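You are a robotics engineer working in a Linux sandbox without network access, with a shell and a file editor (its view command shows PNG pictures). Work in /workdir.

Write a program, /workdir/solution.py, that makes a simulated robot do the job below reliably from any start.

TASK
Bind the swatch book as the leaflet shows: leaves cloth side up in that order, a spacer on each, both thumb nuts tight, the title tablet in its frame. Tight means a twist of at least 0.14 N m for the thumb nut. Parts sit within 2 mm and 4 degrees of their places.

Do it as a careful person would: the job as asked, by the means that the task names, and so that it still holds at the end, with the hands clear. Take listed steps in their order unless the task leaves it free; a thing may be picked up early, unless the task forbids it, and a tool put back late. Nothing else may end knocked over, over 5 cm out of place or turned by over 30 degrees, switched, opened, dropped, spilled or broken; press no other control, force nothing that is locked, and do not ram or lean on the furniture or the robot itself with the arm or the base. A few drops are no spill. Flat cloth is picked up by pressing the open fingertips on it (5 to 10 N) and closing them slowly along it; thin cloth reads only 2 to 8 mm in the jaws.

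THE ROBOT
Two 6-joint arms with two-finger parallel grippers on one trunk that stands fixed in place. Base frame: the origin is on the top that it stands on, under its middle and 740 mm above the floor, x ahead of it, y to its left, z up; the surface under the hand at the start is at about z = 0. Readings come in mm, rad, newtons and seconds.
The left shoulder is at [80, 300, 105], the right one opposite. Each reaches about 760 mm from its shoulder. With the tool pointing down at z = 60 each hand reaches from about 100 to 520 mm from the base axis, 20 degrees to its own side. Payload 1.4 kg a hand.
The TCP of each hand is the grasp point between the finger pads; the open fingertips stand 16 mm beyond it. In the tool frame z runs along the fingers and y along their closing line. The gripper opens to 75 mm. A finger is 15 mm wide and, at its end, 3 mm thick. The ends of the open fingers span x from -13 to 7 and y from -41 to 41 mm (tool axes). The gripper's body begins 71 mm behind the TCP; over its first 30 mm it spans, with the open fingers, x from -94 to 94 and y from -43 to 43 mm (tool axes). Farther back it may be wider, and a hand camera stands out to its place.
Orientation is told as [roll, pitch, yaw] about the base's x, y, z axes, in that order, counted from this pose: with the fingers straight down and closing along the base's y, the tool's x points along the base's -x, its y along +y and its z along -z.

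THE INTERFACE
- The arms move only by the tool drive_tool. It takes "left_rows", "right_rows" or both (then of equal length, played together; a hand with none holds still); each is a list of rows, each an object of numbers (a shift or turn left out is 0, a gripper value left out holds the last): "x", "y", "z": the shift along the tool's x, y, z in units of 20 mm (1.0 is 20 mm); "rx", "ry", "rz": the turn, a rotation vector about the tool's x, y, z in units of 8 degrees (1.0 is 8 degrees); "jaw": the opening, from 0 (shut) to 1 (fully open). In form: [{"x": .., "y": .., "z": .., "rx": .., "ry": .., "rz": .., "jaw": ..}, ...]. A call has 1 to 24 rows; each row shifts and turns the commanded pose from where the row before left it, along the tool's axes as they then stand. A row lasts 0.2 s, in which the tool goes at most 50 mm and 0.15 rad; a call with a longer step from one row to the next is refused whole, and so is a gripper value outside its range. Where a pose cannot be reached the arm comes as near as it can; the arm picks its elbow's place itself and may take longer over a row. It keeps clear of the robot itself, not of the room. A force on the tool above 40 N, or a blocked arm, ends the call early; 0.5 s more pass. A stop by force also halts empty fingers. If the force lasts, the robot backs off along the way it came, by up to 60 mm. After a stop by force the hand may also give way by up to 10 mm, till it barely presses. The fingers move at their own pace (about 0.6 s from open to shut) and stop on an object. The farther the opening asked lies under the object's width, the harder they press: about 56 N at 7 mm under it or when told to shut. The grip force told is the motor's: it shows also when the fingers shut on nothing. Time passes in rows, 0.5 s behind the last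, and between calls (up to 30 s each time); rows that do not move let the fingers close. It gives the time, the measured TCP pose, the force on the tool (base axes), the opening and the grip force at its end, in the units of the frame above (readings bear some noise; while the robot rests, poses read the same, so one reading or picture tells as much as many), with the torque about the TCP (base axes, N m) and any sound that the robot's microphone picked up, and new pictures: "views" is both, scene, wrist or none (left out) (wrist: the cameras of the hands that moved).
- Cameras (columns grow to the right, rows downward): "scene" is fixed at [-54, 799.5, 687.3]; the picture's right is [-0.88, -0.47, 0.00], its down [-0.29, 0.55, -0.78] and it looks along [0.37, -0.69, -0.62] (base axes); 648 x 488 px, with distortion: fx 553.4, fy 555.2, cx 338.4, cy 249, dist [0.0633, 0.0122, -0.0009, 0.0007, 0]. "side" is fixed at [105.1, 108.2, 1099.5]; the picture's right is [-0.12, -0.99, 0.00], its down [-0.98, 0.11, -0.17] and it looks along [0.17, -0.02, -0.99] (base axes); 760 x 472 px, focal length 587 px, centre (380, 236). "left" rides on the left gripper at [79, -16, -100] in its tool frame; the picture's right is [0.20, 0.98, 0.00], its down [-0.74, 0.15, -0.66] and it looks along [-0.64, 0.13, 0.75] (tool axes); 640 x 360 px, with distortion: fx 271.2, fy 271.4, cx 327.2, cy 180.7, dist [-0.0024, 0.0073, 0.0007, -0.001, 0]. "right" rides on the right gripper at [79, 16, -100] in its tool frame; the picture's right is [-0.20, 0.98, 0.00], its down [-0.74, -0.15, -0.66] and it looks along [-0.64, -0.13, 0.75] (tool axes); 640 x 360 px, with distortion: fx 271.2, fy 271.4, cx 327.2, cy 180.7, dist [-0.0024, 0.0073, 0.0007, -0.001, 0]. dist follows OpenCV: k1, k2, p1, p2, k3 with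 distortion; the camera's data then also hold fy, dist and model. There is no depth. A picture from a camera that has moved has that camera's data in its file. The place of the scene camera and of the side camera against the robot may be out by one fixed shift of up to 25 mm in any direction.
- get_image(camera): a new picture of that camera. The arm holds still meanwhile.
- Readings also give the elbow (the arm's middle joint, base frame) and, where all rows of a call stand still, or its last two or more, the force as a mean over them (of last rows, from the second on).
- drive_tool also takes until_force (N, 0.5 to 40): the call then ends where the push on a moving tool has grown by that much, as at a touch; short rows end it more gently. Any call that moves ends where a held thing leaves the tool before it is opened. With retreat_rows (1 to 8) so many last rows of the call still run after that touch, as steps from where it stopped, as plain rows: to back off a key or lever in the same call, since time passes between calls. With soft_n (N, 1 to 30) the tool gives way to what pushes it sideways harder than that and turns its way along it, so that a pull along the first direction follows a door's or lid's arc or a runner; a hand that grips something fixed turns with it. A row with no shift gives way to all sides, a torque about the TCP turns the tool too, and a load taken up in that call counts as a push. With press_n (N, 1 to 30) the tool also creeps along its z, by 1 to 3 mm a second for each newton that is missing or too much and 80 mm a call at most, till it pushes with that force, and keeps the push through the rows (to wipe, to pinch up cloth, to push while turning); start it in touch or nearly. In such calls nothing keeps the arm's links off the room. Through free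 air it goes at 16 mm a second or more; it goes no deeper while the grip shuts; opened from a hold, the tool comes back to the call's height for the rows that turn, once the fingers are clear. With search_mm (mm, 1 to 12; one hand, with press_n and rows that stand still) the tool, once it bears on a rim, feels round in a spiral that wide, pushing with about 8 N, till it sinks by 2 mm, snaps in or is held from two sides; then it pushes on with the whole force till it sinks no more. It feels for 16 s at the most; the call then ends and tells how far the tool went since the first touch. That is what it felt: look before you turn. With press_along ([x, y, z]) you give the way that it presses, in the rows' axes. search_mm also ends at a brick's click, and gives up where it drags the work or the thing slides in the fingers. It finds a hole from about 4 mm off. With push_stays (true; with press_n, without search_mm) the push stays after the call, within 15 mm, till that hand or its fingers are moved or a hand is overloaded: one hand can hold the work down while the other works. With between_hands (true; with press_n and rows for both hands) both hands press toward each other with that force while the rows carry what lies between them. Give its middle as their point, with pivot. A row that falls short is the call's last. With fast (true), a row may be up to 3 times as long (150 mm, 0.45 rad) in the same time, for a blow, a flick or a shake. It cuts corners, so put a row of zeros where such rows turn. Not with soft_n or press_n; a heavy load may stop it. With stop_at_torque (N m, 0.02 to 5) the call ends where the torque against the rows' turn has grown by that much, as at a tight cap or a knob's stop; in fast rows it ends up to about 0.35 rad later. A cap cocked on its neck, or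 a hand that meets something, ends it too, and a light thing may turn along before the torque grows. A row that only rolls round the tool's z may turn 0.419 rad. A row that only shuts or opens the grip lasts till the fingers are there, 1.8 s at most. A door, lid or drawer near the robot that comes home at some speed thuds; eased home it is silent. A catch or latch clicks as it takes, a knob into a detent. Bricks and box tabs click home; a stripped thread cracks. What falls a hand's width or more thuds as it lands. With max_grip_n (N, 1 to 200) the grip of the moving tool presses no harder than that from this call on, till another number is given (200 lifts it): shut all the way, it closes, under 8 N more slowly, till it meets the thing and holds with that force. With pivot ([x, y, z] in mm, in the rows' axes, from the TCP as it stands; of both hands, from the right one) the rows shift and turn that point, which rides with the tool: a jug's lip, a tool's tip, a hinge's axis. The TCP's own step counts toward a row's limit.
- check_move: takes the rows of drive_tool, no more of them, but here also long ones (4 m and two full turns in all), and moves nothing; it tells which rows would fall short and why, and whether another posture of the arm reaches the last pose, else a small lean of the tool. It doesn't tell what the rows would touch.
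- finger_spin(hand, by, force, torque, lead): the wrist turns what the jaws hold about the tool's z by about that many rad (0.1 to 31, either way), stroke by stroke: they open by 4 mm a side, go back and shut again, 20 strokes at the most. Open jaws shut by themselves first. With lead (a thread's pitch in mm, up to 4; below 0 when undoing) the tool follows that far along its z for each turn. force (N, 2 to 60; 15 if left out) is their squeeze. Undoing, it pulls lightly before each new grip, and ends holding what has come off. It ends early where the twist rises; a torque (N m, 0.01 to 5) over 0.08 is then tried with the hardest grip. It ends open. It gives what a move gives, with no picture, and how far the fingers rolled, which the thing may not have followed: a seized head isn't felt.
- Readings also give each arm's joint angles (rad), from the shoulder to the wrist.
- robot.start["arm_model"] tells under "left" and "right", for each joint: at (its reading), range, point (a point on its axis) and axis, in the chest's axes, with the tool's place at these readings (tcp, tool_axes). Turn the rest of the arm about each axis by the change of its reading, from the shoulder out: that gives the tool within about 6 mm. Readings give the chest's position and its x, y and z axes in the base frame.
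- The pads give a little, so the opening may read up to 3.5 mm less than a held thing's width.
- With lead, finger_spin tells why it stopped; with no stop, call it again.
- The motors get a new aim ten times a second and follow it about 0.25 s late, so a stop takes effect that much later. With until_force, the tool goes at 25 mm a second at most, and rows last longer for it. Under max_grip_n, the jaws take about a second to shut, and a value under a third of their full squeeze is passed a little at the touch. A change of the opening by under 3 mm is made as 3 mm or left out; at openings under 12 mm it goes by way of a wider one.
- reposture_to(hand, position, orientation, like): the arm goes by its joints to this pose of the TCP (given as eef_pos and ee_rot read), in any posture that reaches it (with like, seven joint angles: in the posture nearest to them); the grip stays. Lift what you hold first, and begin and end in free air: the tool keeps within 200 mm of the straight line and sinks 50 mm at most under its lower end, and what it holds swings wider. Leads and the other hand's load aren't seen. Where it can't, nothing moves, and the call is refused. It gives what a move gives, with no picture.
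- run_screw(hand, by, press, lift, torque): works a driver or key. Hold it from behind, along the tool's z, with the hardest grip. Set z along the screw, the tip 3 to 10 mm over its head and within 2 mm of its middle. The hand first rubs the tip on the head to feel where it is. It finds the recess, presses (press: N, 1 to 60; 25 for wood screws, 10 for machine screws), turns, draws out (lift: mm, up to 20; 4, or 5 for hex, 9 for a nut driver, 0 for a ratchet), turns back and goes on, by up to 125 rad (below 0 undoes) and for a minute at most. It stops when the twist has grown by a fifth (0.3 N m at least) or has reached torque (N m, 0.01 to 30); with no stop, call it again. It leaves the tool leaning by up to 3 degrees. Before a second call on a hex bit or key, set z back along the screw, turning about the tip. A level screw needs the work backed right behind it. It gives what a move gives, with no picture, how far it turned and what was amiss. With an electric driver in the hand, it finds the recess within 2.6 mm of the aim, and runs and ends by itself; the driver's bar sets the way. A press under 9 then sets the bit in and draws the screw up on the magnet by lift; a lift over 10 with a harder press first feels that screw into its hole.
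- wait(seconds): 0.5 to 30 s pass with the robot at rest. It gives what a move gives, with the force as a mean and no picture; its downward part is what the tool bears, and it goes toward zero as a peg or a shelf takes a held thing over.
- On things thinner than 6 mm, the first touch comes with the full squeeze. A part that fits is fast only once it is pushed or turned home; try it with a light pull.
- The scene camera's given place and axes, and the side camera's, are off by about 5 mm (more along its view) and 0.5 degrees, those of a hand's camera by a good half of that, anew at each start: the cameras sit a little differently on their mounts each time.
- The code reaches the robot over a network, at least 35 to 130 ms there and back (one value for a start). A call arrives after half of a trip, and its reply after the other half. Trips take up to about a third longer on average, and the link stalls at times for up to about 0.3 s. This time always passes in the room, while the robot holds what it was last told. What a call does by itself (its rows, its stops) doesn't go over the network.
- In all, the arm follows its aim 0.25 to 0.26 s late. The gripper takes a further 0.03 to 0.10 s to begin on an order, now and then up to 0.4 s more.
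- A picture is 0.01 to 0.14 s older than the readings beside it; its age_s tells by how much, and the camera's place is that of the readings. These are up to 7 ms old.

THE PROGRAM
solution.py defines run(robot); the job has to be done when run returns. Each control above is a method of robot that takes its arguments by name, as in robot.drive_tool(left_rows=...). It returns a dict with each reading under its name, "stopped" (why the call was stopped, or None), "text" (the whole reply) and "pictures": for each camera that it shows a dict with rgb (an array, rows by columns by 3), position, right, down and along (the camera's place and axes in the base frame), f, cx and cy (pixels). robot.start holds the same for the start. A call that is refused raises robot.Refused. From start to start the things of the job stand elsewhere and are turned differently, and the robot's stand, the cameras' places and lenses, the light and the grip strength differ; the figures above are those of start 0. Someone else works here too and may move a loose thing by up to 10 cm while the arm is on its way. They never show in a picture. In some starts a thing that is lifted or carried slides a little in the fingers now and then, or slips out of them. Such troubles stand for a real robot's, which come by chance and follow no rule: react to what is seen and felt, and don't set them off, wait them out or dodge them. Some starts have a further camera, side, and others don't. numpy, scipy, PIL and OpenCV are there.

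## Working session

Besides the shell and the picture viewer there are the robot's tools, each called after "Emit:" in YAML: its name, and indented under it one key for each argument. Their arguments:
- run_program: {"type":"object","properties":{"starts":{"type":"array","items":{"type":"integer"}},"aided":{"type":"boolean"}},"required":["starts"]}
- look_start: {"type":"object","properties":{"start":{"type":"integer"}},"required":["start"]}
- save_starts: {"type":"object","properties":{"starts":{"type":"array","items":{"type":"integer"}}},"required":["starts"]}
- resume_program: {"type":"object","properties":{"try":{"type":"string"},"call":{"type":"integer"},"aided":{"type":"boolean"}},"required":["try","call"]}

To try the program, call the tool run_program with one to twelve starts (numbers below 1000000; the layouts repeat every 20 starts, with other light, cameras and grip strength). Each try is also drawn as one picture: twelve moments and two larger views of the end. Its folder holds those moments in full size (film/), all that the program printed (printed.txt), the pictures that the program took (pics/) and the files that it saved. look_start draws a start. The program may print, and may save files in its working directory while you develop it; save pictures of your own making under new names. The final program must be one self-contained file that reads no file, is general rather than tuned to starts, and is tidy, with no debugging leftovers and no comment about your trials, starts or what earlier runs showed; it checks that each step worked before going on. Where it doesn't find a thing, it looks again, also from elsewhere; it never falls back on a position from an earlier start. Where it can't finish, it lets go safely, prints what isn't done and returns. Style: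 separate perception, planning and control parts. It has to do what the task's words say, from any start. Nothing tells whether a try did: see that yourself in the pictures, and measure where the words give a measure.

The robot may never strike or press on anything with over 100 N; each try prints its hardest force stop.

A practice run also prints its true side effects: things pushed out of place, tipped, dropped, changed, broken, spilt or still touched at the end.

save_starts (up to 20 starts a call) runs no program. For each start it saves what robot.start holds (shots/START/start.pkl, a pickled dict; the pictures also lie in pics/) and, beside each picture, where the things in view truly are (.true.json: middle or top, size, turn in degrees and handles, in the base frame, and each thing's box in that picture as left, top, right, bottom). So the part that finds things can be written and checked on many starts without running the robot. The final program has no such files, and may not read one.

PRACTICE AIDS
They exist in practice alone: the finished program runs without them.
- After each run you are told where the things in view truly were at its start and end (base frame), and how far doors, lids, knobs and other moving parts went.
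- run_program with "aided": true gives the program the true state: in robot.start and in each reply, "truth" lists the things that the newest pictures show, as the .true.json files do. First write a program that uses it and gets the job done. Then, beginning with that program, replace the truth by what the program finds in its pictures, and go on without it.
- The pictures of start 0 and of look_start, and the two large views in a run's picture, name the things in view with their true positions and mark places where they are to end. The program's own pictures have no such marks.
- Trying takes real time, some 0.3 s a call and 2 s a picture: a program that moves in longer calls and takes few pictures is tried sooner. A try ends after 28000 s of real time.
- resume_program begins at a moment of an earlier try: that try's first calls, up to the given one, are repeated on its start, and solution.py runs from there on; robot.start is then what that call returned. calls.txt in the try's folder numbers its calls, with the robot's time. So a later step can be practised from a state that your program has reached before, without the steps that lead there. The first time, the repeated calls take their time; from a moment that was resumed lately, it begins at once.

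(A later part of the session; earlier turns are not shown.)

View /workdir/v/a.png

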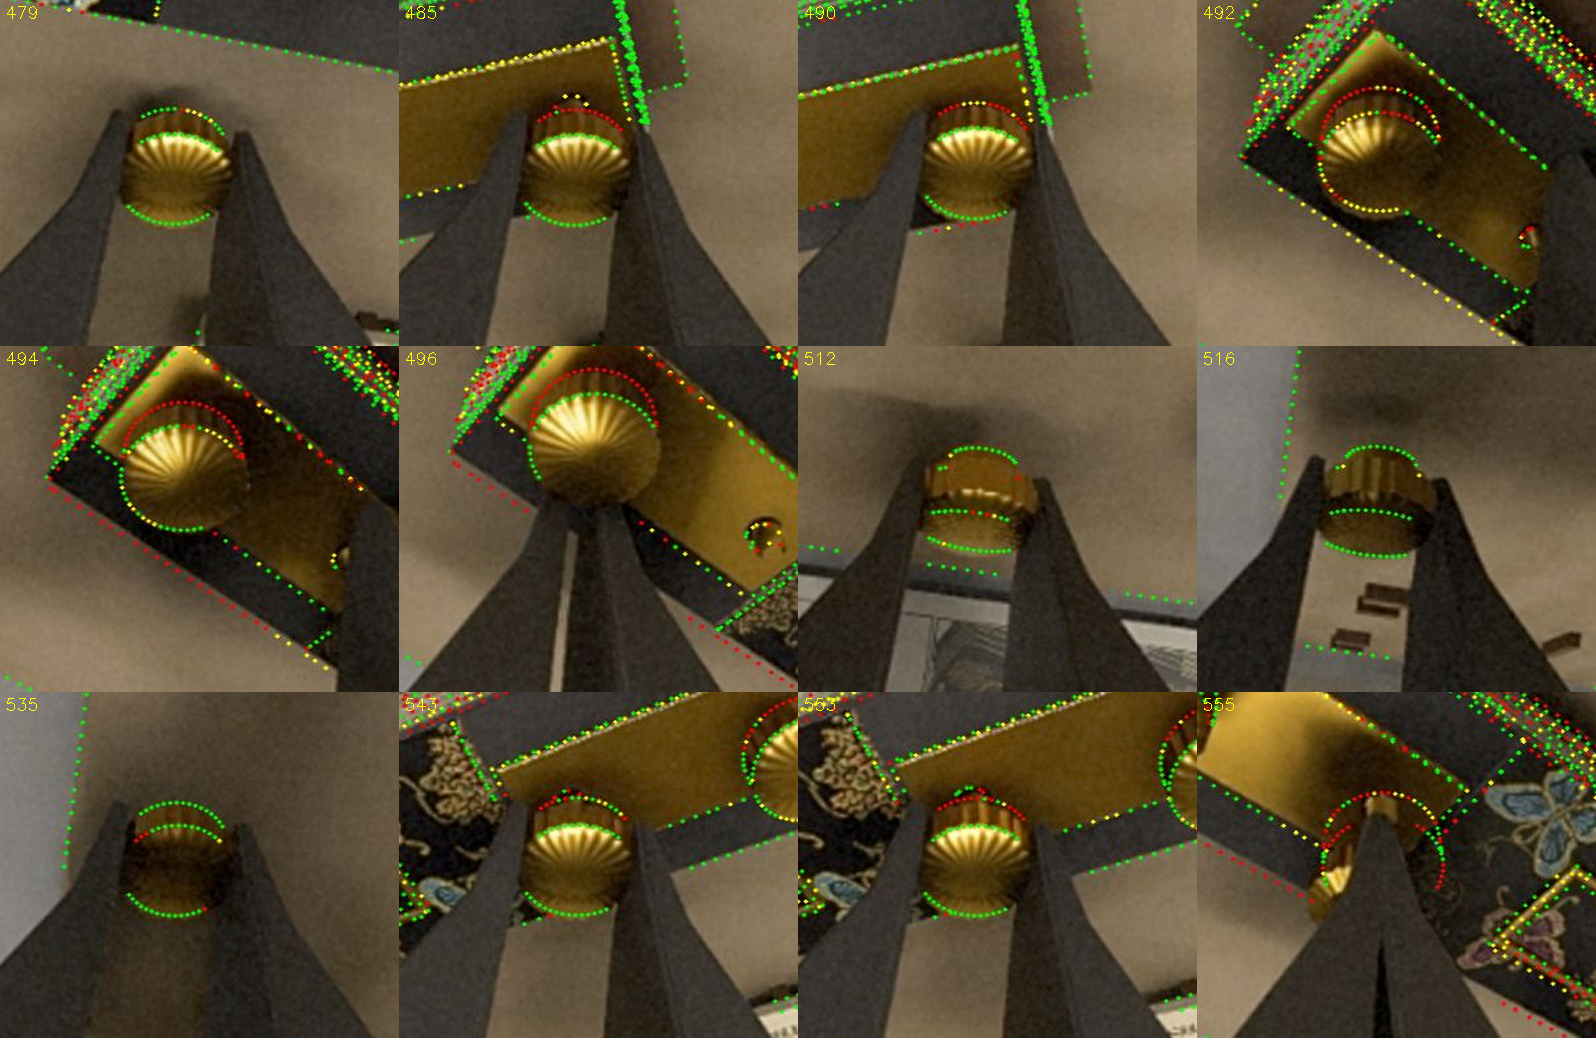

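```bash
cd /workdir && ls && wc -l src/*.py dev/*.py && cat src/0_geometry.py src/1_shapes.py
```

```text
build.py
dev
pics
runs
shots
solution.py
src
start0
tab.py
v
   103 src/0_geometry.py
   179 src/1_shapes.py
   238 src/2_edges.py
    84 src/3_scene.py
   106 src/4_kinematics.py
   151 src/5_planner.py
   156 src/6_arm.py
   135 src/7_handling.py
   102 dev/ba.py
    34 dev/base.py
    43 dev/cal.py
     1 dev/cfg.py
    21 dev/f1.py
    94 dev/fit0.py
    15 dev/grid.py
    18 dev/h1.py
    18 dev/kin0.py
    83 dev/logproxy.py
    19 dev/n1.py
    74 dev/shapeba.py
  1152 dev/sol.py
    12 dev/stub.py
     7 dev/t1.py
    14 dev/t2.py
    14 dev/t3.py
     9 dev/t4.py
    25 dev/t5.py
    14 dev/t6.py
    15 dev/u1.py
    61 dev/u2.py
    74 dev/u3.py
    24 dev/u4.py
    48 dev/util.py
    60 dev/x1.py
    13 dev/x2.py
    25 dev/x3.py
    30 dev/x4.py
    20 dev/x5.py
  3291 total
"""Binds the swatch book: leaves and spacers in the leaflet's order, front cover, thumb nuts, title tablet.

Perception fits edge models of the parts to the pictures of the hand cameras; every fit also tells where the
camera truly is, which calibrates the arms. Planning chooses grips, views and hand-over spots. Control moves
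the arms and checks each step. Lengths are in mm and angles in rad; poses are 4 x 4 matrices.
"""
import copy
import functools
import itertools

import cv2
import numpy as np
from scipy.ndimage import gaussian_filter1d
from scipy.spatial import ConvexHull
from scipy.spatial.transform import Rotation


class Trouble(Exception):
    """A step did not work."""


class Lost(Trouble):
    """A part is not where it was thought to be."""

    def __init__(self, part, why):
        super().__init__(f"the {part.name} {why}")
        part.found = False


# ======================================================================================================
# Geometry
# ======================================================================================================

DEG = np.pi / 180
UP = np.array([0.0, 0.0, 1.0])
FINGERS_DOWN = np.diag([-1.0, 1.0, -1.0])


def pose(rotation=np.eye(3), position=(0, 0, 0)):
    matrix = np.eye(4)
    matrix[:3, :3], matrix[:3, 3] = rotation, position
    return matrix


def turn(vector):
    return cv2.Rodrigues(np.array(vector, float))[0]


def turn_vector(rotation):
    return Rotation.from_matrix(rotation).as_rotvec()


def flat(x=0.0, y=0.0, z=0.0, yaw=0.0):
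    """The pose of something that lies level."""
    return pose(turn(UP * yaw), (x, y, z))


def tool_pose(position, yaw, lean=0.0):
    """Fingers down, the camera looking along yaw; lean swings the fingertips that way."""
    return pose(turn(UP * yaw) @ turn([0, -lean, 0]) @ FINGERS_DOWN, position)


def inverse(frame):
    return pose(frame[:3, :3].T, -frame[:3, :3].T @ frame[:3, 3])


def carry(frame, points):
    return np.asarray(points, float) @ frame[:3, :3].T + frame[:3, 3]


def shifted(frame, shift):
    return pose(frame[:3, :3], frame[:3, 3] + shift)


def nudged(frame, twist):
    """The frame shifted by twist[:3] and turned about its own origin by twist[3:], both in outer axes."""
    return pose(turn(twist[3:]) @ frame[:3, :3], frame[:3, 3] + twist[:3])


def twist_between(start, end):
    return np.r_[end[:3, 3] - start[:3, 3], turn_vector(end[:3, :3] @ start[:3, :3].T)]


def heading(frame):
    return np.arctan2(frame[1, 0], frame[0, 0])


def wrapped(angle):
    return (angle + np.pi) % (2 * np.pi) - np.pi


def length(vectors):
    return np.linalg.norm(vectors, axis=-1)


def unit(vectors):
    return vectors / np.maximum(length(vectors), 1e-9)[..., None]


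def spread(frame, shifts, degrees):
    """The covariance, in outer axes, of a twist with these deviations along the frame's own axes."""
    axes = np.kron(np.eye(2), frame[:3, :3])
    return axes @ np.diag(np.r_[shifts, np.multiply(degrees, DEG)] ** 2) @ axes.T


# ======================================================================================================
# Perception: what the things look like
# ======================================================================================================

# Typical RGB values of upward faces; only their ratios are used.
COLOURS = {
    "table": (105, 104, 100), "board": (140, 110, 74), "block": (96, 66, 42), "card": (215, 200, 155),
    "lining": (205, 175, 120), "spacer": (118, 108, 92), "cover": (38, 33, 28), "spine": (58, 55, 54),
    "brass": (125, 82, 14), "hole": (30, 24, 16), "finger": (26, 23, 20),
    "red": (135, 48, 45), "yellow": (175, 125, 38), "green": (45, 75, 38), "blue": (55, 80, 115),
    "purple": (100, 55, 100),
}
CLOTHS = ("red", "yellow", "green", "blue", "purple")

BOARD_TOP = 6.0
RISER_TOP = 14.0
BOARD_X, BOARD_Y = (-393.0, 507.0), (-124.9, 204.9)  # in the book's frame
POSTS = (-24.0, 24.0)  # along the book, whose origin lies midway between them
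POST_TOP = 44.0  # over the back cover's underside
FRAME_MIDDLE = 100.7
NUT_HEIGHT = 14.0
FINGERTIP = 16.0  # beyond the TCP
FULL_OPENING = 75.0


def ring(x, y, z, radius, count=16):
    angles = np.arange(count) * 2 * np.pi / count
    return np.c_[x + radius * np.cos(angles), y + radius * np.sin(angles), np.full(count, z)]


def closed(points):
    return np.stack([points, np.roll(points, -1, axis=0)], axis=1)


class Solid:
    """A convex piece of one colour. It hides what is behind it and, if sharp, offers its edges."""

    def __init__(self, corners, colour, sharp=True):
        self.corners, self.colour, self.sharp = np.array(corners, float), colour, sharp
        self.planes = np.unique(ConvexHull(self.corners).equations.round(6), axis=0)
        on_plane = np.abs(self.corners @ self.planes[:, :3].T + self.planes[:, 3]) < 1e-3
        pairs = [pair for pair in itertools.combinations(range(len(self.corners)), 2)
                 if (on_plane[pair[0]] & on_plane[pair[1]]).sum() == 2]
        self.segments = self.corners[np.array(pairs)]

    def edges(self, eye):
        return self.segments

    def skeleton(self):
        """Points along the edges, at most 8 mm apart."""
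        points = [np.linspace(start, end, int(length(end - start) / 8) + 2) for start, end in self.segments]
        return np.unique(np.vstack(points).round(3), axis=0)


class Cylinder(Solid):
    def __init__(self, x, radius, heights, colour):
        self.middle, self.radius, self.heights = np.array([x, 0.0, 0.0]), radius, heights
        self.rims = [ring(x, 0, z, radius, max(24, int(5 * radius))) for z in heights]
        super().__init__(np.vstack([ring(x, 0, z, radius, 24) for z in heights]), colour)

    def edges(self, eye):
        towards = (eye - self.middle)[:2]
        aside = np.arccos(min(1.0, self.radius / length(towards)))
        angles = np.arctan2(towards[1], towards[0]) + np.array([aside, -aside])
        flanks = [[self.middle + (self.radius * np.cos(a), self.radius * np.sin(a), z) for z in self.heights]
                  for a in angles]
        return np.vstack([flanks] + [closed(rim) for rim in self.rims])

    def skeleton(self):
        count = int((self.heights[1] - self.heights[0]) / 8) + 2
        return np.vstack([ring(self.middle[0], 0, z, self.radius, 12) for z in np.linspace(*self.heights, count)])


def box(xs, ys, zs, colour, sharp=True):
    """A half width may stand for ys."""
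    ys = (-ys, ys) if np.isscalar(ys) else ys
    return Solid(list(itertools.product(xs, ys, zs)), colour, sharp)


def holes(top):
    return [Cylinder(x, 3.45, (top - 0.1, top + 0.02), "hole") for x in POSTS]


def board_shape():
    shape = [box(BOARD_X, BOARD_Y, (0, BOARD_TOP), "board")]
    shape += [box(xs, ys, (BOARD_TOP, 9.5), "block")
              for xs in ((-23, 17.2), (97.1, 137)) for ys in ((28.7, 40.6), (-40.6, -28.7))]
    return shape + [box(xs, 20, (BOARD_TOP, 9.5), "block") for xs in ((-50.6, -38.7), (156.8, 168.6))]


def back_cover_shape():
    return [box((-37.9, 155.9), 27.85, (0, 4.4), "cover"), box((-34.2, 152.3), 25.15, (4.4, 4.5), "lining"),
            *[Cylinder(x, 2.9, (4.4, POST_TOP - 1), "brass") for x in POSTS]]


def leaf_shape(cloth):
    return [box((-38, 152), 27, (0, 2.5), "card"), box((53.3, 150.6), 25.5, (2.5, 5.5), cloth), *holes(2.5)]


def spacer_shape():
    return [box((-38, 38), 26.9, (0, 3), "spacer"), *holes(3)]


def front_cover_shape():
    bars = [((-34.6, 34.6), (11.6, 13.6)), ((-34.6, 34.6), (-13.6, -11.6)), ((-34.6, -32.6), 11.6),
            ((32.6, 34.6), 11.6)]
    return [box((-37.9, 38.5), 27.85, (0, 4.2), "spine"), box((38.5, 155.9), 27.85, (0, 4.2), "cover"),
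            box((-35.6, 35.6), 14, (4.2, 5), "brass"), *holes(5),
            *[box(np.add(xs, FRAME_MIDDLE), ys, (4.2, 7.2), "brass") for xs, ys in bars]]


def tablet_shape():
    return [box((-32, 32), 11, (0, 5), "card")]


def nut_shape():
    return [Cylinder(0, 6.4, (0, 5.7), "brass"), Cylinder(0, 10.8, (5.7, NUT_HEIGHT), "brass")]


# Sections of the finger on the tool's +y side with the jaws shut, from its tip up: z, then the x of its back
# and the y of its pad and of its outside. Its front, which faces the camera, lies at x = 6.9.
FINGER_SECTIONS = ((16.0, -5.2, -0.1, 2.7), (-10.4, -28.1, 0.7, 7.45), (-45.3, -59.4, 3.3, 21.85))


def hand_shape(opening):
    shape = [box((-20, 12), 42, (-90, -63), "finger", sharp=False)]
    for side in (1, -1):
        sections = [(np.array([(6.9, pad, z), (6.9, outside, z), (back, pad, z), (back, pad + 2.8, z)])
                     + (0, opening / 2, 0)) * (1, side, 1) for z, back, pad, outside in FINGER_SECTIONS]
        shape += [Solid(np.vstack(sections[k:k + 2]), "finger") for k in (0, 1)]
        shape.append(box((-60, 7), side * (opening / 2 + np.array([3, 24])), (-72, -45.3), "finger", sharp=False))
    return shape


class Body:
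    """A rigid thing. slack holds how far it may be from its pose: mm along, and degrees about, its own axes."""

    def __init__(self, name, shape, place, slack=None):
        self.name, self.shape, self.pose, self.slack = name, shape, place, slack
        self.held = False
        self.skeleton = np.vstack([solid.skeleton() for solid in shape])
        self.size = np.ptp(self.skeleton, axis=0).max()

    @property
    def position(self):
        return self.pose[:3, 3]

    def points(self):
        return carry(self.pose, self.skeleton)

    def distance(self, points):
        """A lower bound of each point's distance from the body; negative inside."""
        local = carry(inverse(self.pose), points)
        return np.min([(local @ solid.planes[:, :3].T + solid.planes[:, 3]).max(axis=-1) for solid in self.shape], axis=0)

    def at(self, place):
        """A copy at another place."""
        other = copy.copy(self)
        other.pose = place
        return other


class Part(Body):
    """A loose part. Its origin lies on its underside: between its holes, or else at its middle."""

    RESTING = ((1.0, 1.0, 0.15), (0.15, 0.15, 0.5))
    #        kind: how wide it is across the fingers, and how much it adds to the pile at the posts
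    SIZES = {"leaf": (54, 2.5), "spacer": (54, 3.0), "front cover": (56, 5.0), "tablet": (22, 0), "nut": (22, 0)}

    def __init__(self, kind, place, cloth=None):
        shapes = {"leaf": lambda: leaf_shape(cloth), "spacer": spacer_shape, "front cover": front_cover_shape,
                  "tablet": tablet_shape, "nut": nut_shape}
        super().__init__(f"{cloth} leaf" if cloth else kind, shapes[kind](), place, self.RESTING)
        self.kind, self.cloth = kind, cloth
        self.width, self.thickness = self.SIZES[kind]
        self.middle = (self.skeleton.min(axis=0) + self.skeleton.max(axis=0)) / 2
        self.found, self.fitted = True, False
```

```bash
cd /workdir && cat src/2_edges.py
```

```text
# ======================================================================================================
# Perception: fitting bodies and the camera to the edges in a picture
# ======================================================================================================

# Relative changes of R, G and B as brightness and two hues; shadows hardly change the hues.
OPPONENT = np.array([[1 / 3, 1 / 3, 1 / 3], [0.9, 0.0, -0.9], [-0.5, 1.0, -0.5]])
LIGHTINGS = ((0.4, 1.0), (0.9, 1.0), (0.7, 0.45))  # how bright upright faces, and a held body, may be
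GAMMA = 1.7  # edges blur evenly in RGB values raised to this power


class Picture:
    """A hand camera's picture. Its pose has x to the right, y down and z along the view."""

    def __init__(self, data, place):
        self.rgb = data["rgb"].astype(np.float32)
        self.focal = np.array([data["f"], data.get("fy", data["f"])])
        self.centre = np.array([data["cx"], data["cy"]])
        self.distortion = np.array(data.get("dist", np.zeros(5)), float)
        self.pose = place
        self.covered = np.zeros(self.rgb.shape[:2], np.uint8)

    @property
    def eye(self):
        return self.pose[:3, 3]

    def project(self, points):
        """Pixels of points; those behind the camera or far aside land outside the picture."""
        local = (points - self.eye) @ self.pose[:3, :3]
        depth = np.maximum(local[..., 2], 1e-3)
        x, y = np.clip(local[..., 0] / depth, -2, 2), np.clip(local[..., 1] / depth, -2, 2)
        k1, k2, p1, p2, k3 = self.distortion
        r2 = x * x + y * y
        gain = 1 + r2 * (k1 + r2 * (k2 + r2 * k3))
        bent = [x * gain + 2 * p1 * x * y + p2 * (r2 + 2 * x * x), y * gain + p1 * (r2 + 2 * y * y) + 2 * p2 * x * y]
        return np.stack(bent, axis=-1) * self.focal + self.centre

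    def cover(self, body, margin):
        """Marks the pixels that a body, the hand, takes up."""
        self.covered[:] = 0
        for solid in body.shape:
            outline = cv2.convexHull(self.project(carry(body.pose, solid.corners)).round().astype(np.int32))
            cv2.fillConvexPoly(self.covered, outline, 1)
        self.covered = cv2.dilate(self.covered, np.ones((2 * margin + 1,) * 2, np.uint8))

    def shows(self, pixels, border=3):
        size = np.array(self.covered.shape[::-1])
        inside = np.all((pixels >= border) & (pixels <= size - 1 - border), axis=-1)
        nearest = np.clip(pixels, 0, size - 1).astype(int)
        return inside & (self.covered[nearest[..., 1], nearest[..., 0]] == 0)

    def colours(self, pixels):
        """Colours at a two-dimensional array of pixels."""
        pixels = pixels.astype(np.float32)
        return cv2.remap(self.rgb, pixels[..., 0], pixels[..., 1], cv2.INTER_LINEAR, borderMode=cv2.BORDER_REPLICATE)


def cast_rays(bodies, eye, targets):
    """What the rays through the targets meet: the share of the way to it, its colour, if it is upright and held."""
    rays = targets - eye
    way = np.full(len(rays), np.inf)
    colour = np.tile(np.array(COLOURS["table"], float), (len(rays), 1))
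    upright, held = np.zeros((2, len(rays)), bool)
    for body in bodies:
        local_eye, local_rays = carry(inverse(body.pose), eye), rays @ body.pose[:3, :3]
        for solid in body.shape:
            normals = solid.planes[:, :3]
            speed = local_rays @ normals.T
            crossing = -(normals @ local_eye + solid.planes[:, 3]) / np.where(speed == 0, 1e-12, speed)
            entries = np.where(speed < 0, crossing, -np.inf)
            entry, leave = entries.max(axis=1), np.where(speed >= 0, crossing, np.inf).min(axis=1)
            hit = (entry > 0) & (entry < leave) & (entry < way)
            way[hit], colour[hit], held[hit] = entry[hit], COLOURS[solid.colour], body.held
            upright[hit] = (normals @ body.pose[2, :3])[entries[hit].argmax(axis=1)] < 0.5
    return way, colour, upright, held


def edge_points(picture, body, spacing, farthest):
    """Points on a body's edges, about spacing pixels apart, and the edges' directions there."""
    eye = carry(inverse(body.pose), picture.eye)
    segments = carry(body.pose, np.vstack([solid.edges(eye) for solid in body.shape if solid.sharp]))
    spans = segments[:, 1] - segments[:, 0]
    sizes = length(spans)
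    counts = np.where(sizes < 4, 1, sizes - 2).astype(int) * (sizes > 0.7)
    index = np.repeat(np.arange(len(segments)), counts)
    along = np.arange(len(index)) - np.repeat(np.cumsum(counts) - counts / 2 - 0.5, counts)
    directions = unit(spans)[index]
    points = segments.mean(axis=1)[index] + along[:, None] * directions
    pixels = picture.project(points)
    steps = np.minimum(length(np.diff(pixels, axis=0, prepend=pixels[:1])), spacing)
    keep = np.diff(np.cumsum(steps) // spacing, prepend=-1) > 0
    keep &= picture.shows(pixels) & (length(points - picture.eye) < farthest)
    return points[keep], directions[keep]


class Outline:
    """Visible points on the edges of some bodies, with the colour step that each should show."""

    def __init__(self, picture, bodies, scene, spacing=5, farthest=600):
        self.picture = picture
        found = [edge_points(picture, body, spacing * min(1.0, body.size / 60), farthest) for body in bodies]
        owner = np.concatenate([np.full(len(points), k) for k, (points, _) in enumerate(found)])
        points, directions = (np.vstack(column) for column in zip(*found))
        distance = length(points - picture.eye)
        aside = unit(np.cross(points - picture.eye, directions)) * (0.8 * distance / picture.focal[0])[:, None]
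        met = cast_rays(scene, picture.eye, np.vstack([points, points + aside, points - aside]))
        way, colour, upright, held = (value.reshape(3, len(points), *value.shape[1:]) for value in met)
        steps = []
        for side_light, hand_light in LIGHTINGS:
            _, ahead, behind = colour * (np.where(upright, side_light, 1.0) * np.where(held, hand_light, 1.0))[..., None]
            steps.append((ahead - behind) / ((ahead + behind) / 2 + 8) @ OPPONENT.T)
        steps = np.stack(steps, axis=1)
        keep = ((1 - way[0]) * distance < 0.15) & (length(steps).max(axis=1) > 0.12)
        self.points, self.owner, self.steps = points[keep], owner[keep], steps[keep]
        self.sure = length(self.steps).min(axis=1) > 0.15
        self.pixels = picture.project(self.points)
        slopes = np.stack([picture.project(self.points + 0.01 * axis) - self.pixels for axis in np.eye(3)], 1) / 0.01
        self.tangents = unit(np.einsum("nij,ni->nj", slopes, directions[keep]))
        self.normals = self.tangents[:, ::-1] * (-1, 1)
        self.normals *= np.sign(np.einsum("nij,ni,nj->n", slopes, aside[keep], self.normals))[:, None]
        self.gains = np.einsum("nij,nj->ni", slopes, self.normals)

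    def motion(self, origin):
        """How far each point moves across its edge, in pixels, for a twist about origin."""
        return np.hstack([self.gains, np.cross(self.points - origin, self.gains)])

    def evidence(self, reach, step):
        """Offsets across the edges, and how much of the expected colour step is seen at each."""
        offsets = np.arange(-reach - 3, reach + 3 + step / 2, step)
        line = self.pixels[:, None] + offsets[:, None] * self.normals[:, None]
        profile = np.mean([self.picture.colours(line + k * self.tangents[:, None]) for k in (-2, -1, 0, 1, 2)], axis=0)
        profile = (profile + 8) ** GAMMA
        slope = gaussian_filter1d(profile, 0.7 / step, axis=1, order=1) / step / GAMMA
        seen = slope / gaussian_filter1d(profile, 3 / step, axis=1) @ OPPONENT.T / 0.36
        sizes = np.maximum(length(self.steps), 0.25)
        share = (np.einsum("nsc,nhc->nsh", seen, unit(self.steps)) / np.minimum(sizes, 0.8)[:, None]).max(axis=2)
        keep = np.abs(offsets) <= reach + 1e-6
        return offsets[keep], (share * self.picture.shows(line, border=1))[:, keep]

    def matches(self, reach):
        """The offset of the nearest good edge at each point, and whether there is one."""
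        offsets, share = self.evidence(reach, 0.5)
        peaks = (share[:, 1:-1] >= share[:, :-2]) & (share[:, 1:-1] > share[:, 2:])
        merit = peaks * np.minimum(share[:, 1:-1], 1) * np.exp(-0.5 * (offsets[1:-1] / (0.6 * reach)) ** 2)
        best, rows = merit.argmax(axis=1) + 1, np.arange(len(share))
        before, peak, after = share[rows, best - 1], share[rows, best], share[rows, best + 1]
        offset = offsets[best] + 0.25 * (before - after) / np.minimum(before - 2 * peak + after, -1e-6)
        found = (peak > 0.25) & peaks[rows, best - 1]
        return np.where(found, offset, 0.0), found


def search_twist(outline, motion, covariance, rng):
    """The twist that lays the outline on the most edges, by drawing ever closer samples from the prior."""
    width = np.percentile(np.sqrt(np.einsum("ni,ij,nj->n", motion, covariance, motion)), 75)
    reach = int(np.clip(3 * width + 2, 4, 45))
    _, share = outline.evidence(reach, 1.0)
    share = np.pad(np.clip(2 * share - 0.2, 0, 1), ((0, 0), (1, 1)))
    rows, information = np.arange(len(share)), np.linalg.inv(covariance)
    mean, scatter = np.zeros(6), covariance * 1.5
    for blur in np.geomspace(max(width / 3, 0.8), 0.6, int(5 + min(width, 7))):
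        smooth = gaussian_filter1d(share, blur, axis=1, mode="constant") * np.sqrt(blur)
        twists = mean + rng.standard_normal((1500, 6)) @ np.linalg.cholesky(scatter + 1e-5 * covariance).T
        columns = np.clip((twists @ motion.T + reach + 1.5).astype(int), 0, share.shape[1] - 1)
        score = smooth[rows, columns].sum(axis=1) - 0.4 * np.einsum("ki,ij,kj->k", twists, information, twists)
        best = twists[np.argsort(-score)[:40]]
        mean, scatter = best.mean(axis=0), np.cov(best.T) * 1.6
    return mean


class Fit:
    """Moves a picture's camera and the bodies with slack till their edges agree with the picture."""

    def __init__(self, picture, covariance, bodies, scene=None):
        self.picture, self.bodies, self.scene = picture, bodies, scene or bodies
        self.rng = np.random.default_rng(0)
        self.camera_prior = picture.pose, covariance
        self.priors = {body: (self.own_pose(body), spread(body.pose, *body.slack)) for body in bodies if body.slack}
        self.covariance = covariance
        self.support, self.count = {}, {}

    def own_pose(self, body):
        """A held body's prior rides with the camera."""
        return inverse(self.picture.pose) @ body.pose if body.held else body.pose

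    def prior_pose(self, body):
        return self.picture.pose @ self.priors[body][0] if body.held else self.priors[body][0]

    def move_camera(self, twist):
        before = self.picture.pose
        self.picture.pose = nudged(before, twist)
        for body in self.scene:
            if body.held:
                body.pose = self.picture.pose @ inverse(before) @ body.pose

    def search_camera(self, landmarks, scale=1.0):
        outline = Outline(self.picture, landmarks, self.scene, spacing=8)
        if len(outline.points) >= 15:
            motion = -outline.motion(self.picture.eye)
            self.move_camera(search_twist(outline, motion, self.camera_prior[1] * scale ** 2, self.rng))

    def search_body(self, body, scale=1.0):
        outline = Outline(self.picture, [body], self.scene)
        if len(outline.points) >= 8:
            motion = outline.motion(body.position)
            body.pose = nudged(body.pose, search_twist(outline, motion, self.priors[body][1] * scale ** 2, self.rng))

    def refine(self, reaches=(3.0, 2.0, 2.0)):
        """Robust Gauss-Newton steps on all poses together. Notes the share of each body's edges that was seen."""
        free = list(self.priors)
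        held = np.array([body.held for body in self.bodies])
        prior = np.zeros((6 + 6 * len(free),) * 2)
        for k, covariance in enumerate([self.camera_prior[1]] + [self.priors[body][1] for body in free]):
            prior[6 * k:6 * k + 6, 6 * k:6 * k + 6] = np.linalg.inv(covariance)
        self.support, self.count = dict.fromkeys(self.bodies, 0.0), dict.fromkeys(self.bodies, 0)
        for reach in reaches:
            outline = Outline(self.picture, self.bodies, self.scene)
            if len(outline.points) == 0:
                return
            offset, found = outline.matches(reach)
            owned = {body: outline.owner == k for k, body in enumerate(self.bodies)}
            motion = np.hstack([-outline.motion(self.picture.eye) * ~held[outline.owner, None]]
                               + [outline.motion(body.position) * owned[body][:, None] for body in free])
            pull = prior @ np.concatenate([twist_between(self.picture.pose, self.camera_prior[0])]
                                          + [twist_between(body.pose, self.prior_pose(body)) for body in free])
            step = np.zeros(len(prior))
            for scale in (1.5, 0.8, 0.5, 0.5):
                weight = found / (1 + ((offset - motion @ step) / scale) ** 2) / 0.8 ** 2
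                information = motion.T @ (motion * weight[:, None]) + prior
                step = np.linalg.solve(information, motion.T @ (weight * offset) + pull)
            self.move_camera(step[:6])
            for k, body in enumerate(free, start=1):
                body.pose = nudged(body.pose, step[6 * k:6 * k + 6])
            agrees = found & (np.abs(offset - motion @ step) < 1.0)
            for body, mine in owned.items():
                self.count[body] = np.sum(mine & outline.sure)
                self.support[body] = np.sum(mine & outline.sure & agrees) / max(self.count[body], 1)
            self.covariance = np.linalg.inv(information)[:6, :6]
```

```bash
cd /workdir && cat src/3_scene.py src/4_kinematics.py
```

```text
# ======================================================================================================
# Perception: the scene
# ======================================================================================================

SEEN = 0.5  # the share of a body's edges that has to show
NEAR = ((3.0, 3.0, 0.05), (0.05, 0.05, 2.5))
GRIPPED = ((0.6, 0.4, 0.6), (0.6, 0.5, 0.5))
SLIPPED = ((4.0, 1.0, 3.0), (3.0, 7.0, 2.0))


@functools.lru_cache(maxsize=None)
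def hand_model(opening):
    return Body("hand", hand_shape(opening), np.eye(4))


class Scene:
    """What is known of the things on the table. The binding board anchors it."""

    def __init__(self):
        self.board = self.back_cover = None
        self.parts, self.fixtures = [], []

    def anchor(self, book):
        self.board = Body("board", board_shape(), book)
        self.back_cover = Body("back cover", back_cover_shape(), shifted(book, UP * BOARD_TOP),
                               ((0.3, 0.3, 0.05), (0.05, 0.05, 0.15)))

    @property
    def bodies(self):
        return [self.board, self.back_cover] + self.parts

    def over_board(self, points, inset=0.0):
        x, y, _ = np.moveaxis(carry(inverse(self.board.pose), points), -1, 0)
        return (np.minimum(x - BOARD_X[0], BOARD_X[1] - x) > inset) & (np.minimum(y - BOARD_Y[0], BOARD_Y[1] - y) > inset)

    def floor(self, point):
        return BOARD_TOP * self.over_board(point)

    def look(self, arm):
        """Takes a picture, fixes the camera's place from it and measures what the arm holds."""
        data = arm.snapshot()
        camera, covariance = arm.calibration.expect(arm.joints, arm.mount)
        picture, tool = Picture(data, camera), camera @ inverse(arm.mount)
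        picture.cover(hand_model(round(arm.opening)).at(tool), 3)
        if arm.load:
            arm.load.pose = tool @ arm.grip
            self.measure_load(picture, arm.load)
        poses = {body: body.pose for body in self.bodies if not body.held}
        fit = Fit(picture, covariance, list(poses), self.bodies)
        fit.search_camera(list(poses))
        if np.trace(covariance[3:, 3:]) > DEG ** 2:
            fit.search_camera(list(poses), 0.3)
        fit.refine()
        for body, place in poses.items():
            body.pose = place
        arm.calibration.learn(arm.joints, arm.mount, picture.pose, fit.covariance)
        if arm.load:
            arm.grip = arm.mount @ inverse(picture.pose) @ arm.load.pose
        picture.fit = fit
        return picture

    def try_pose(self, picture, body, place, slack):
        """Fits one body from a guess; gives the share of its edges that then show, and its pose."""
        trial = body.at(place)
        trial.slack = slack
        fit = Fit(picture, np.eye(6) * 1e-10, [trial], [other for other in self.bodies if other is not body] + [trial])
        fit.search_body(trial)
        fit.refine()
        return fit.support[trial] * min(1.0, fit.count[trial] / 25), trial.pose

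    def measure_load(self, picture, load):
        firm, slipped = (self.try_pose(picture, load, load.pose, slack) for slack in (GRIPPED, SLIPPED))
        load.support, place = slipped if slipped[0] > firm[0] + 0.1 else firm
        if load.support > SEEN:
            load.pose = place

    def measure(self, picture, body, slack=NEAR):
        """Updates a body's pose if it shows near it."""
        body.support, place = self.try_pose(picture, body, body.pose, slack)
        if body.support > SEEN:
            body.pose = place
        return body.support > SEEN


# ======================================================================================================
# Planning: where an arm can go, and where it truly is
# ======================================================================================================

JOINTS = [0, 1, 3, 4, 5, 6]  # of the seven readings, those of real joints


class Chain:
    """An arm's kinematics as the robot tells them."""

    def __init__(self, model, chest):
        self.home, self.limits = np.array(model["at"])[JOINTS], np.array(model["range"])[JOINTS]
        self.axes, self.points = unit(np.array(model["axis"])[JOINTS]), np.array(model["point"])[JOINTS] + chest
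        self.tool = pose(Rotation.from_matrix(np.array(model["tool_axes"]).T).as_matrix(), np.add(model["tcp"], chest))

    def forward(self, joints):
        """The tool's pose and its twist per radian of each joint."""
        rotation, shift = np.eye(3), np.zeros(3)
        axes, points = np.zeros((2, 6, 3))
        for k, (axis, point, angle) in enumerate(zip(self.axes, self.points, joints - self.home)):
            axes[k], points[k] = rotation @ axis, rotation @ point + shift
            rotation = rotation @ turn(axis * angle)
            shift = points[k] - rotation @ point
        tool = pose(rotation, shift) @ self.tool
        return tool, np.vstack([np.cross(axes, tool[:3, 3] - points).T, axes.T])

    def solve(self, target, seed=None):
        """Joint angles for a pose, regardless of their limits, or None."""
        if seed is None:
            reach = target[:3, 3] - self.points[0]
            bearing, yaw = np.arctan2(reach[1], reach[0]), np.arctan2(-target[0, 1], target[1, 1])
            seed = self.home + np.array([bearing, 0, 0, 0, 0, wrapped(yaw - bearing)]) * self.axes[:, 2]
        joints, weights = np.array(seed, float), np.array([1, 1, 1, 200, 200, 200])
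        for _ in range(25):
            tool, jacobian = self.forward(joints)
            error, jacobian = twist_between(tool, target) * weights, jacobian * weights[:, None]
            if length(error) < 0.01:
                return np.r_[joints[:5], wrapped(joints[5])]
            step = np.linalg.solve(jacobian.T @ jacobian + 25 * np.eye(6), jacobian.T @ error)
            joints += step * min(1, 0.5 / np.abs(step).max())
        return None

    def margin(self, joints):
        """How far the joints are from their limits."""
        return min((joints - self.limits[:, 0]).min(), (self.limits[:, 1] - joints).min())


class Calibration:
    """A Kalman filter for how the tool's true pose differs from what the motors read.

    Its state holds offsets of the joints, a shift of the arm's foot, a twist of the tool, and a last twist
    that holds only near the pose of the latest picture.
    """

    LOCAL = np.array([0.7, 0.7, 0.7, 0.25 * DEG, 0.25 * DEG, 0.25 * DEG])
    PICTURE = np.array([0.15, 0.15, 0.15, 0.05 * DEG, 0.05 * DEG, 0.05 * DEG])

    def __init__(self, chain):
        self.chain, self.state, self.last_fix = chain, np.zeros(21), chain.tool
        joints = np.array([1.5, 1.0, 1.0, 2.5, 2.5, 2.5]) * DEG
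        self.covariance = np.diag(np.r_[joints, [8, 8, 8], [0.7] * 3, [0.25 * DEG] * 3, self.LOCAL] ** 2)

    def nearness(self, tool):
        twist = twist_between(self.last_fix, tool)
        return np.exp(-(length(twist[:3]) + 150 * length(twist[3:])) / 200)

    def lasting(self, joints, state):
        bent = shifted(self.chain.forward(joints + state[:6])[0], state[6:9])
        return bent @ pose(turn(state[12:15]), state[9:12])

    def tool(self, joints):
        tool = self.lasting(joints, self.state)
        return nudged(tool, self.state[15:] * self.nearness(tool))

    def joints_for(self, target, seed=None):
        state = self.state
        bent = nudged(target, -state[15:] * self.nearness(target)) @ inverse(pose(turn(state[12:15]), state[9:12]))
        joints = self.chain.solve(shifted(bent, -state[6:9]), seed)
        return None if joints is None else joints - state[:6]

    def camera(self, joints, mount, state):
        """The camera's pose for a state, and its slopes."""
        poses = [nudged(self.lasting(joints, other), other[15:]) @ mount
                 for other in np.vstack([state, state + 1e-4 * np.eye(21)])]
        return poses[0], np.array([twist_between(poses[0], other) for other in poses[1:]]).T / 1e-4

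    def expect(self, joints, mount):
        """Moves the filter to the pose of a new picture; gives the camera's pose and covariance."""
        tool = self.lasting(joints, self.state)
        kept = np.r_[np.ones(15), np.full(6, self.nearness(tool))]
        self.state, self.last_fix = self.state * kept, tool
        self.covariance = self.covariance * np.outer(kept, kept) + np.diag((1 - kept ** 2) * np.r_[np.zeros(15), self.LOCAL] ** 2)
        camera, slopes = self.camera(joints, mount, self.state)
        return camera, slopes @ self.covariance @ slopes.T + np.diag(self.PICTURE ** 2)

    def learn(self, joints, mount, seen, covariance):
        """Takes in the camera's pose and covariance after a fit that began with what expect gave."""
        state = self.state
        for _ in range(3):
            camera, slopes = self.camera(joints, mount, state)
            expected = slopes @ self.covariance @ slopes.T + np.diag(self.PICTURE ** 2)
            gain = self.covariance @ slopes.T @ np.linalg.inv(expected)
            state = self.state + gain @ (twist_between(camera, seen) + slopes @ (state - self.state))
        self.state, self.covariance = state, self.covariance - gain @ (expected - covariance) @ gain.T
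```

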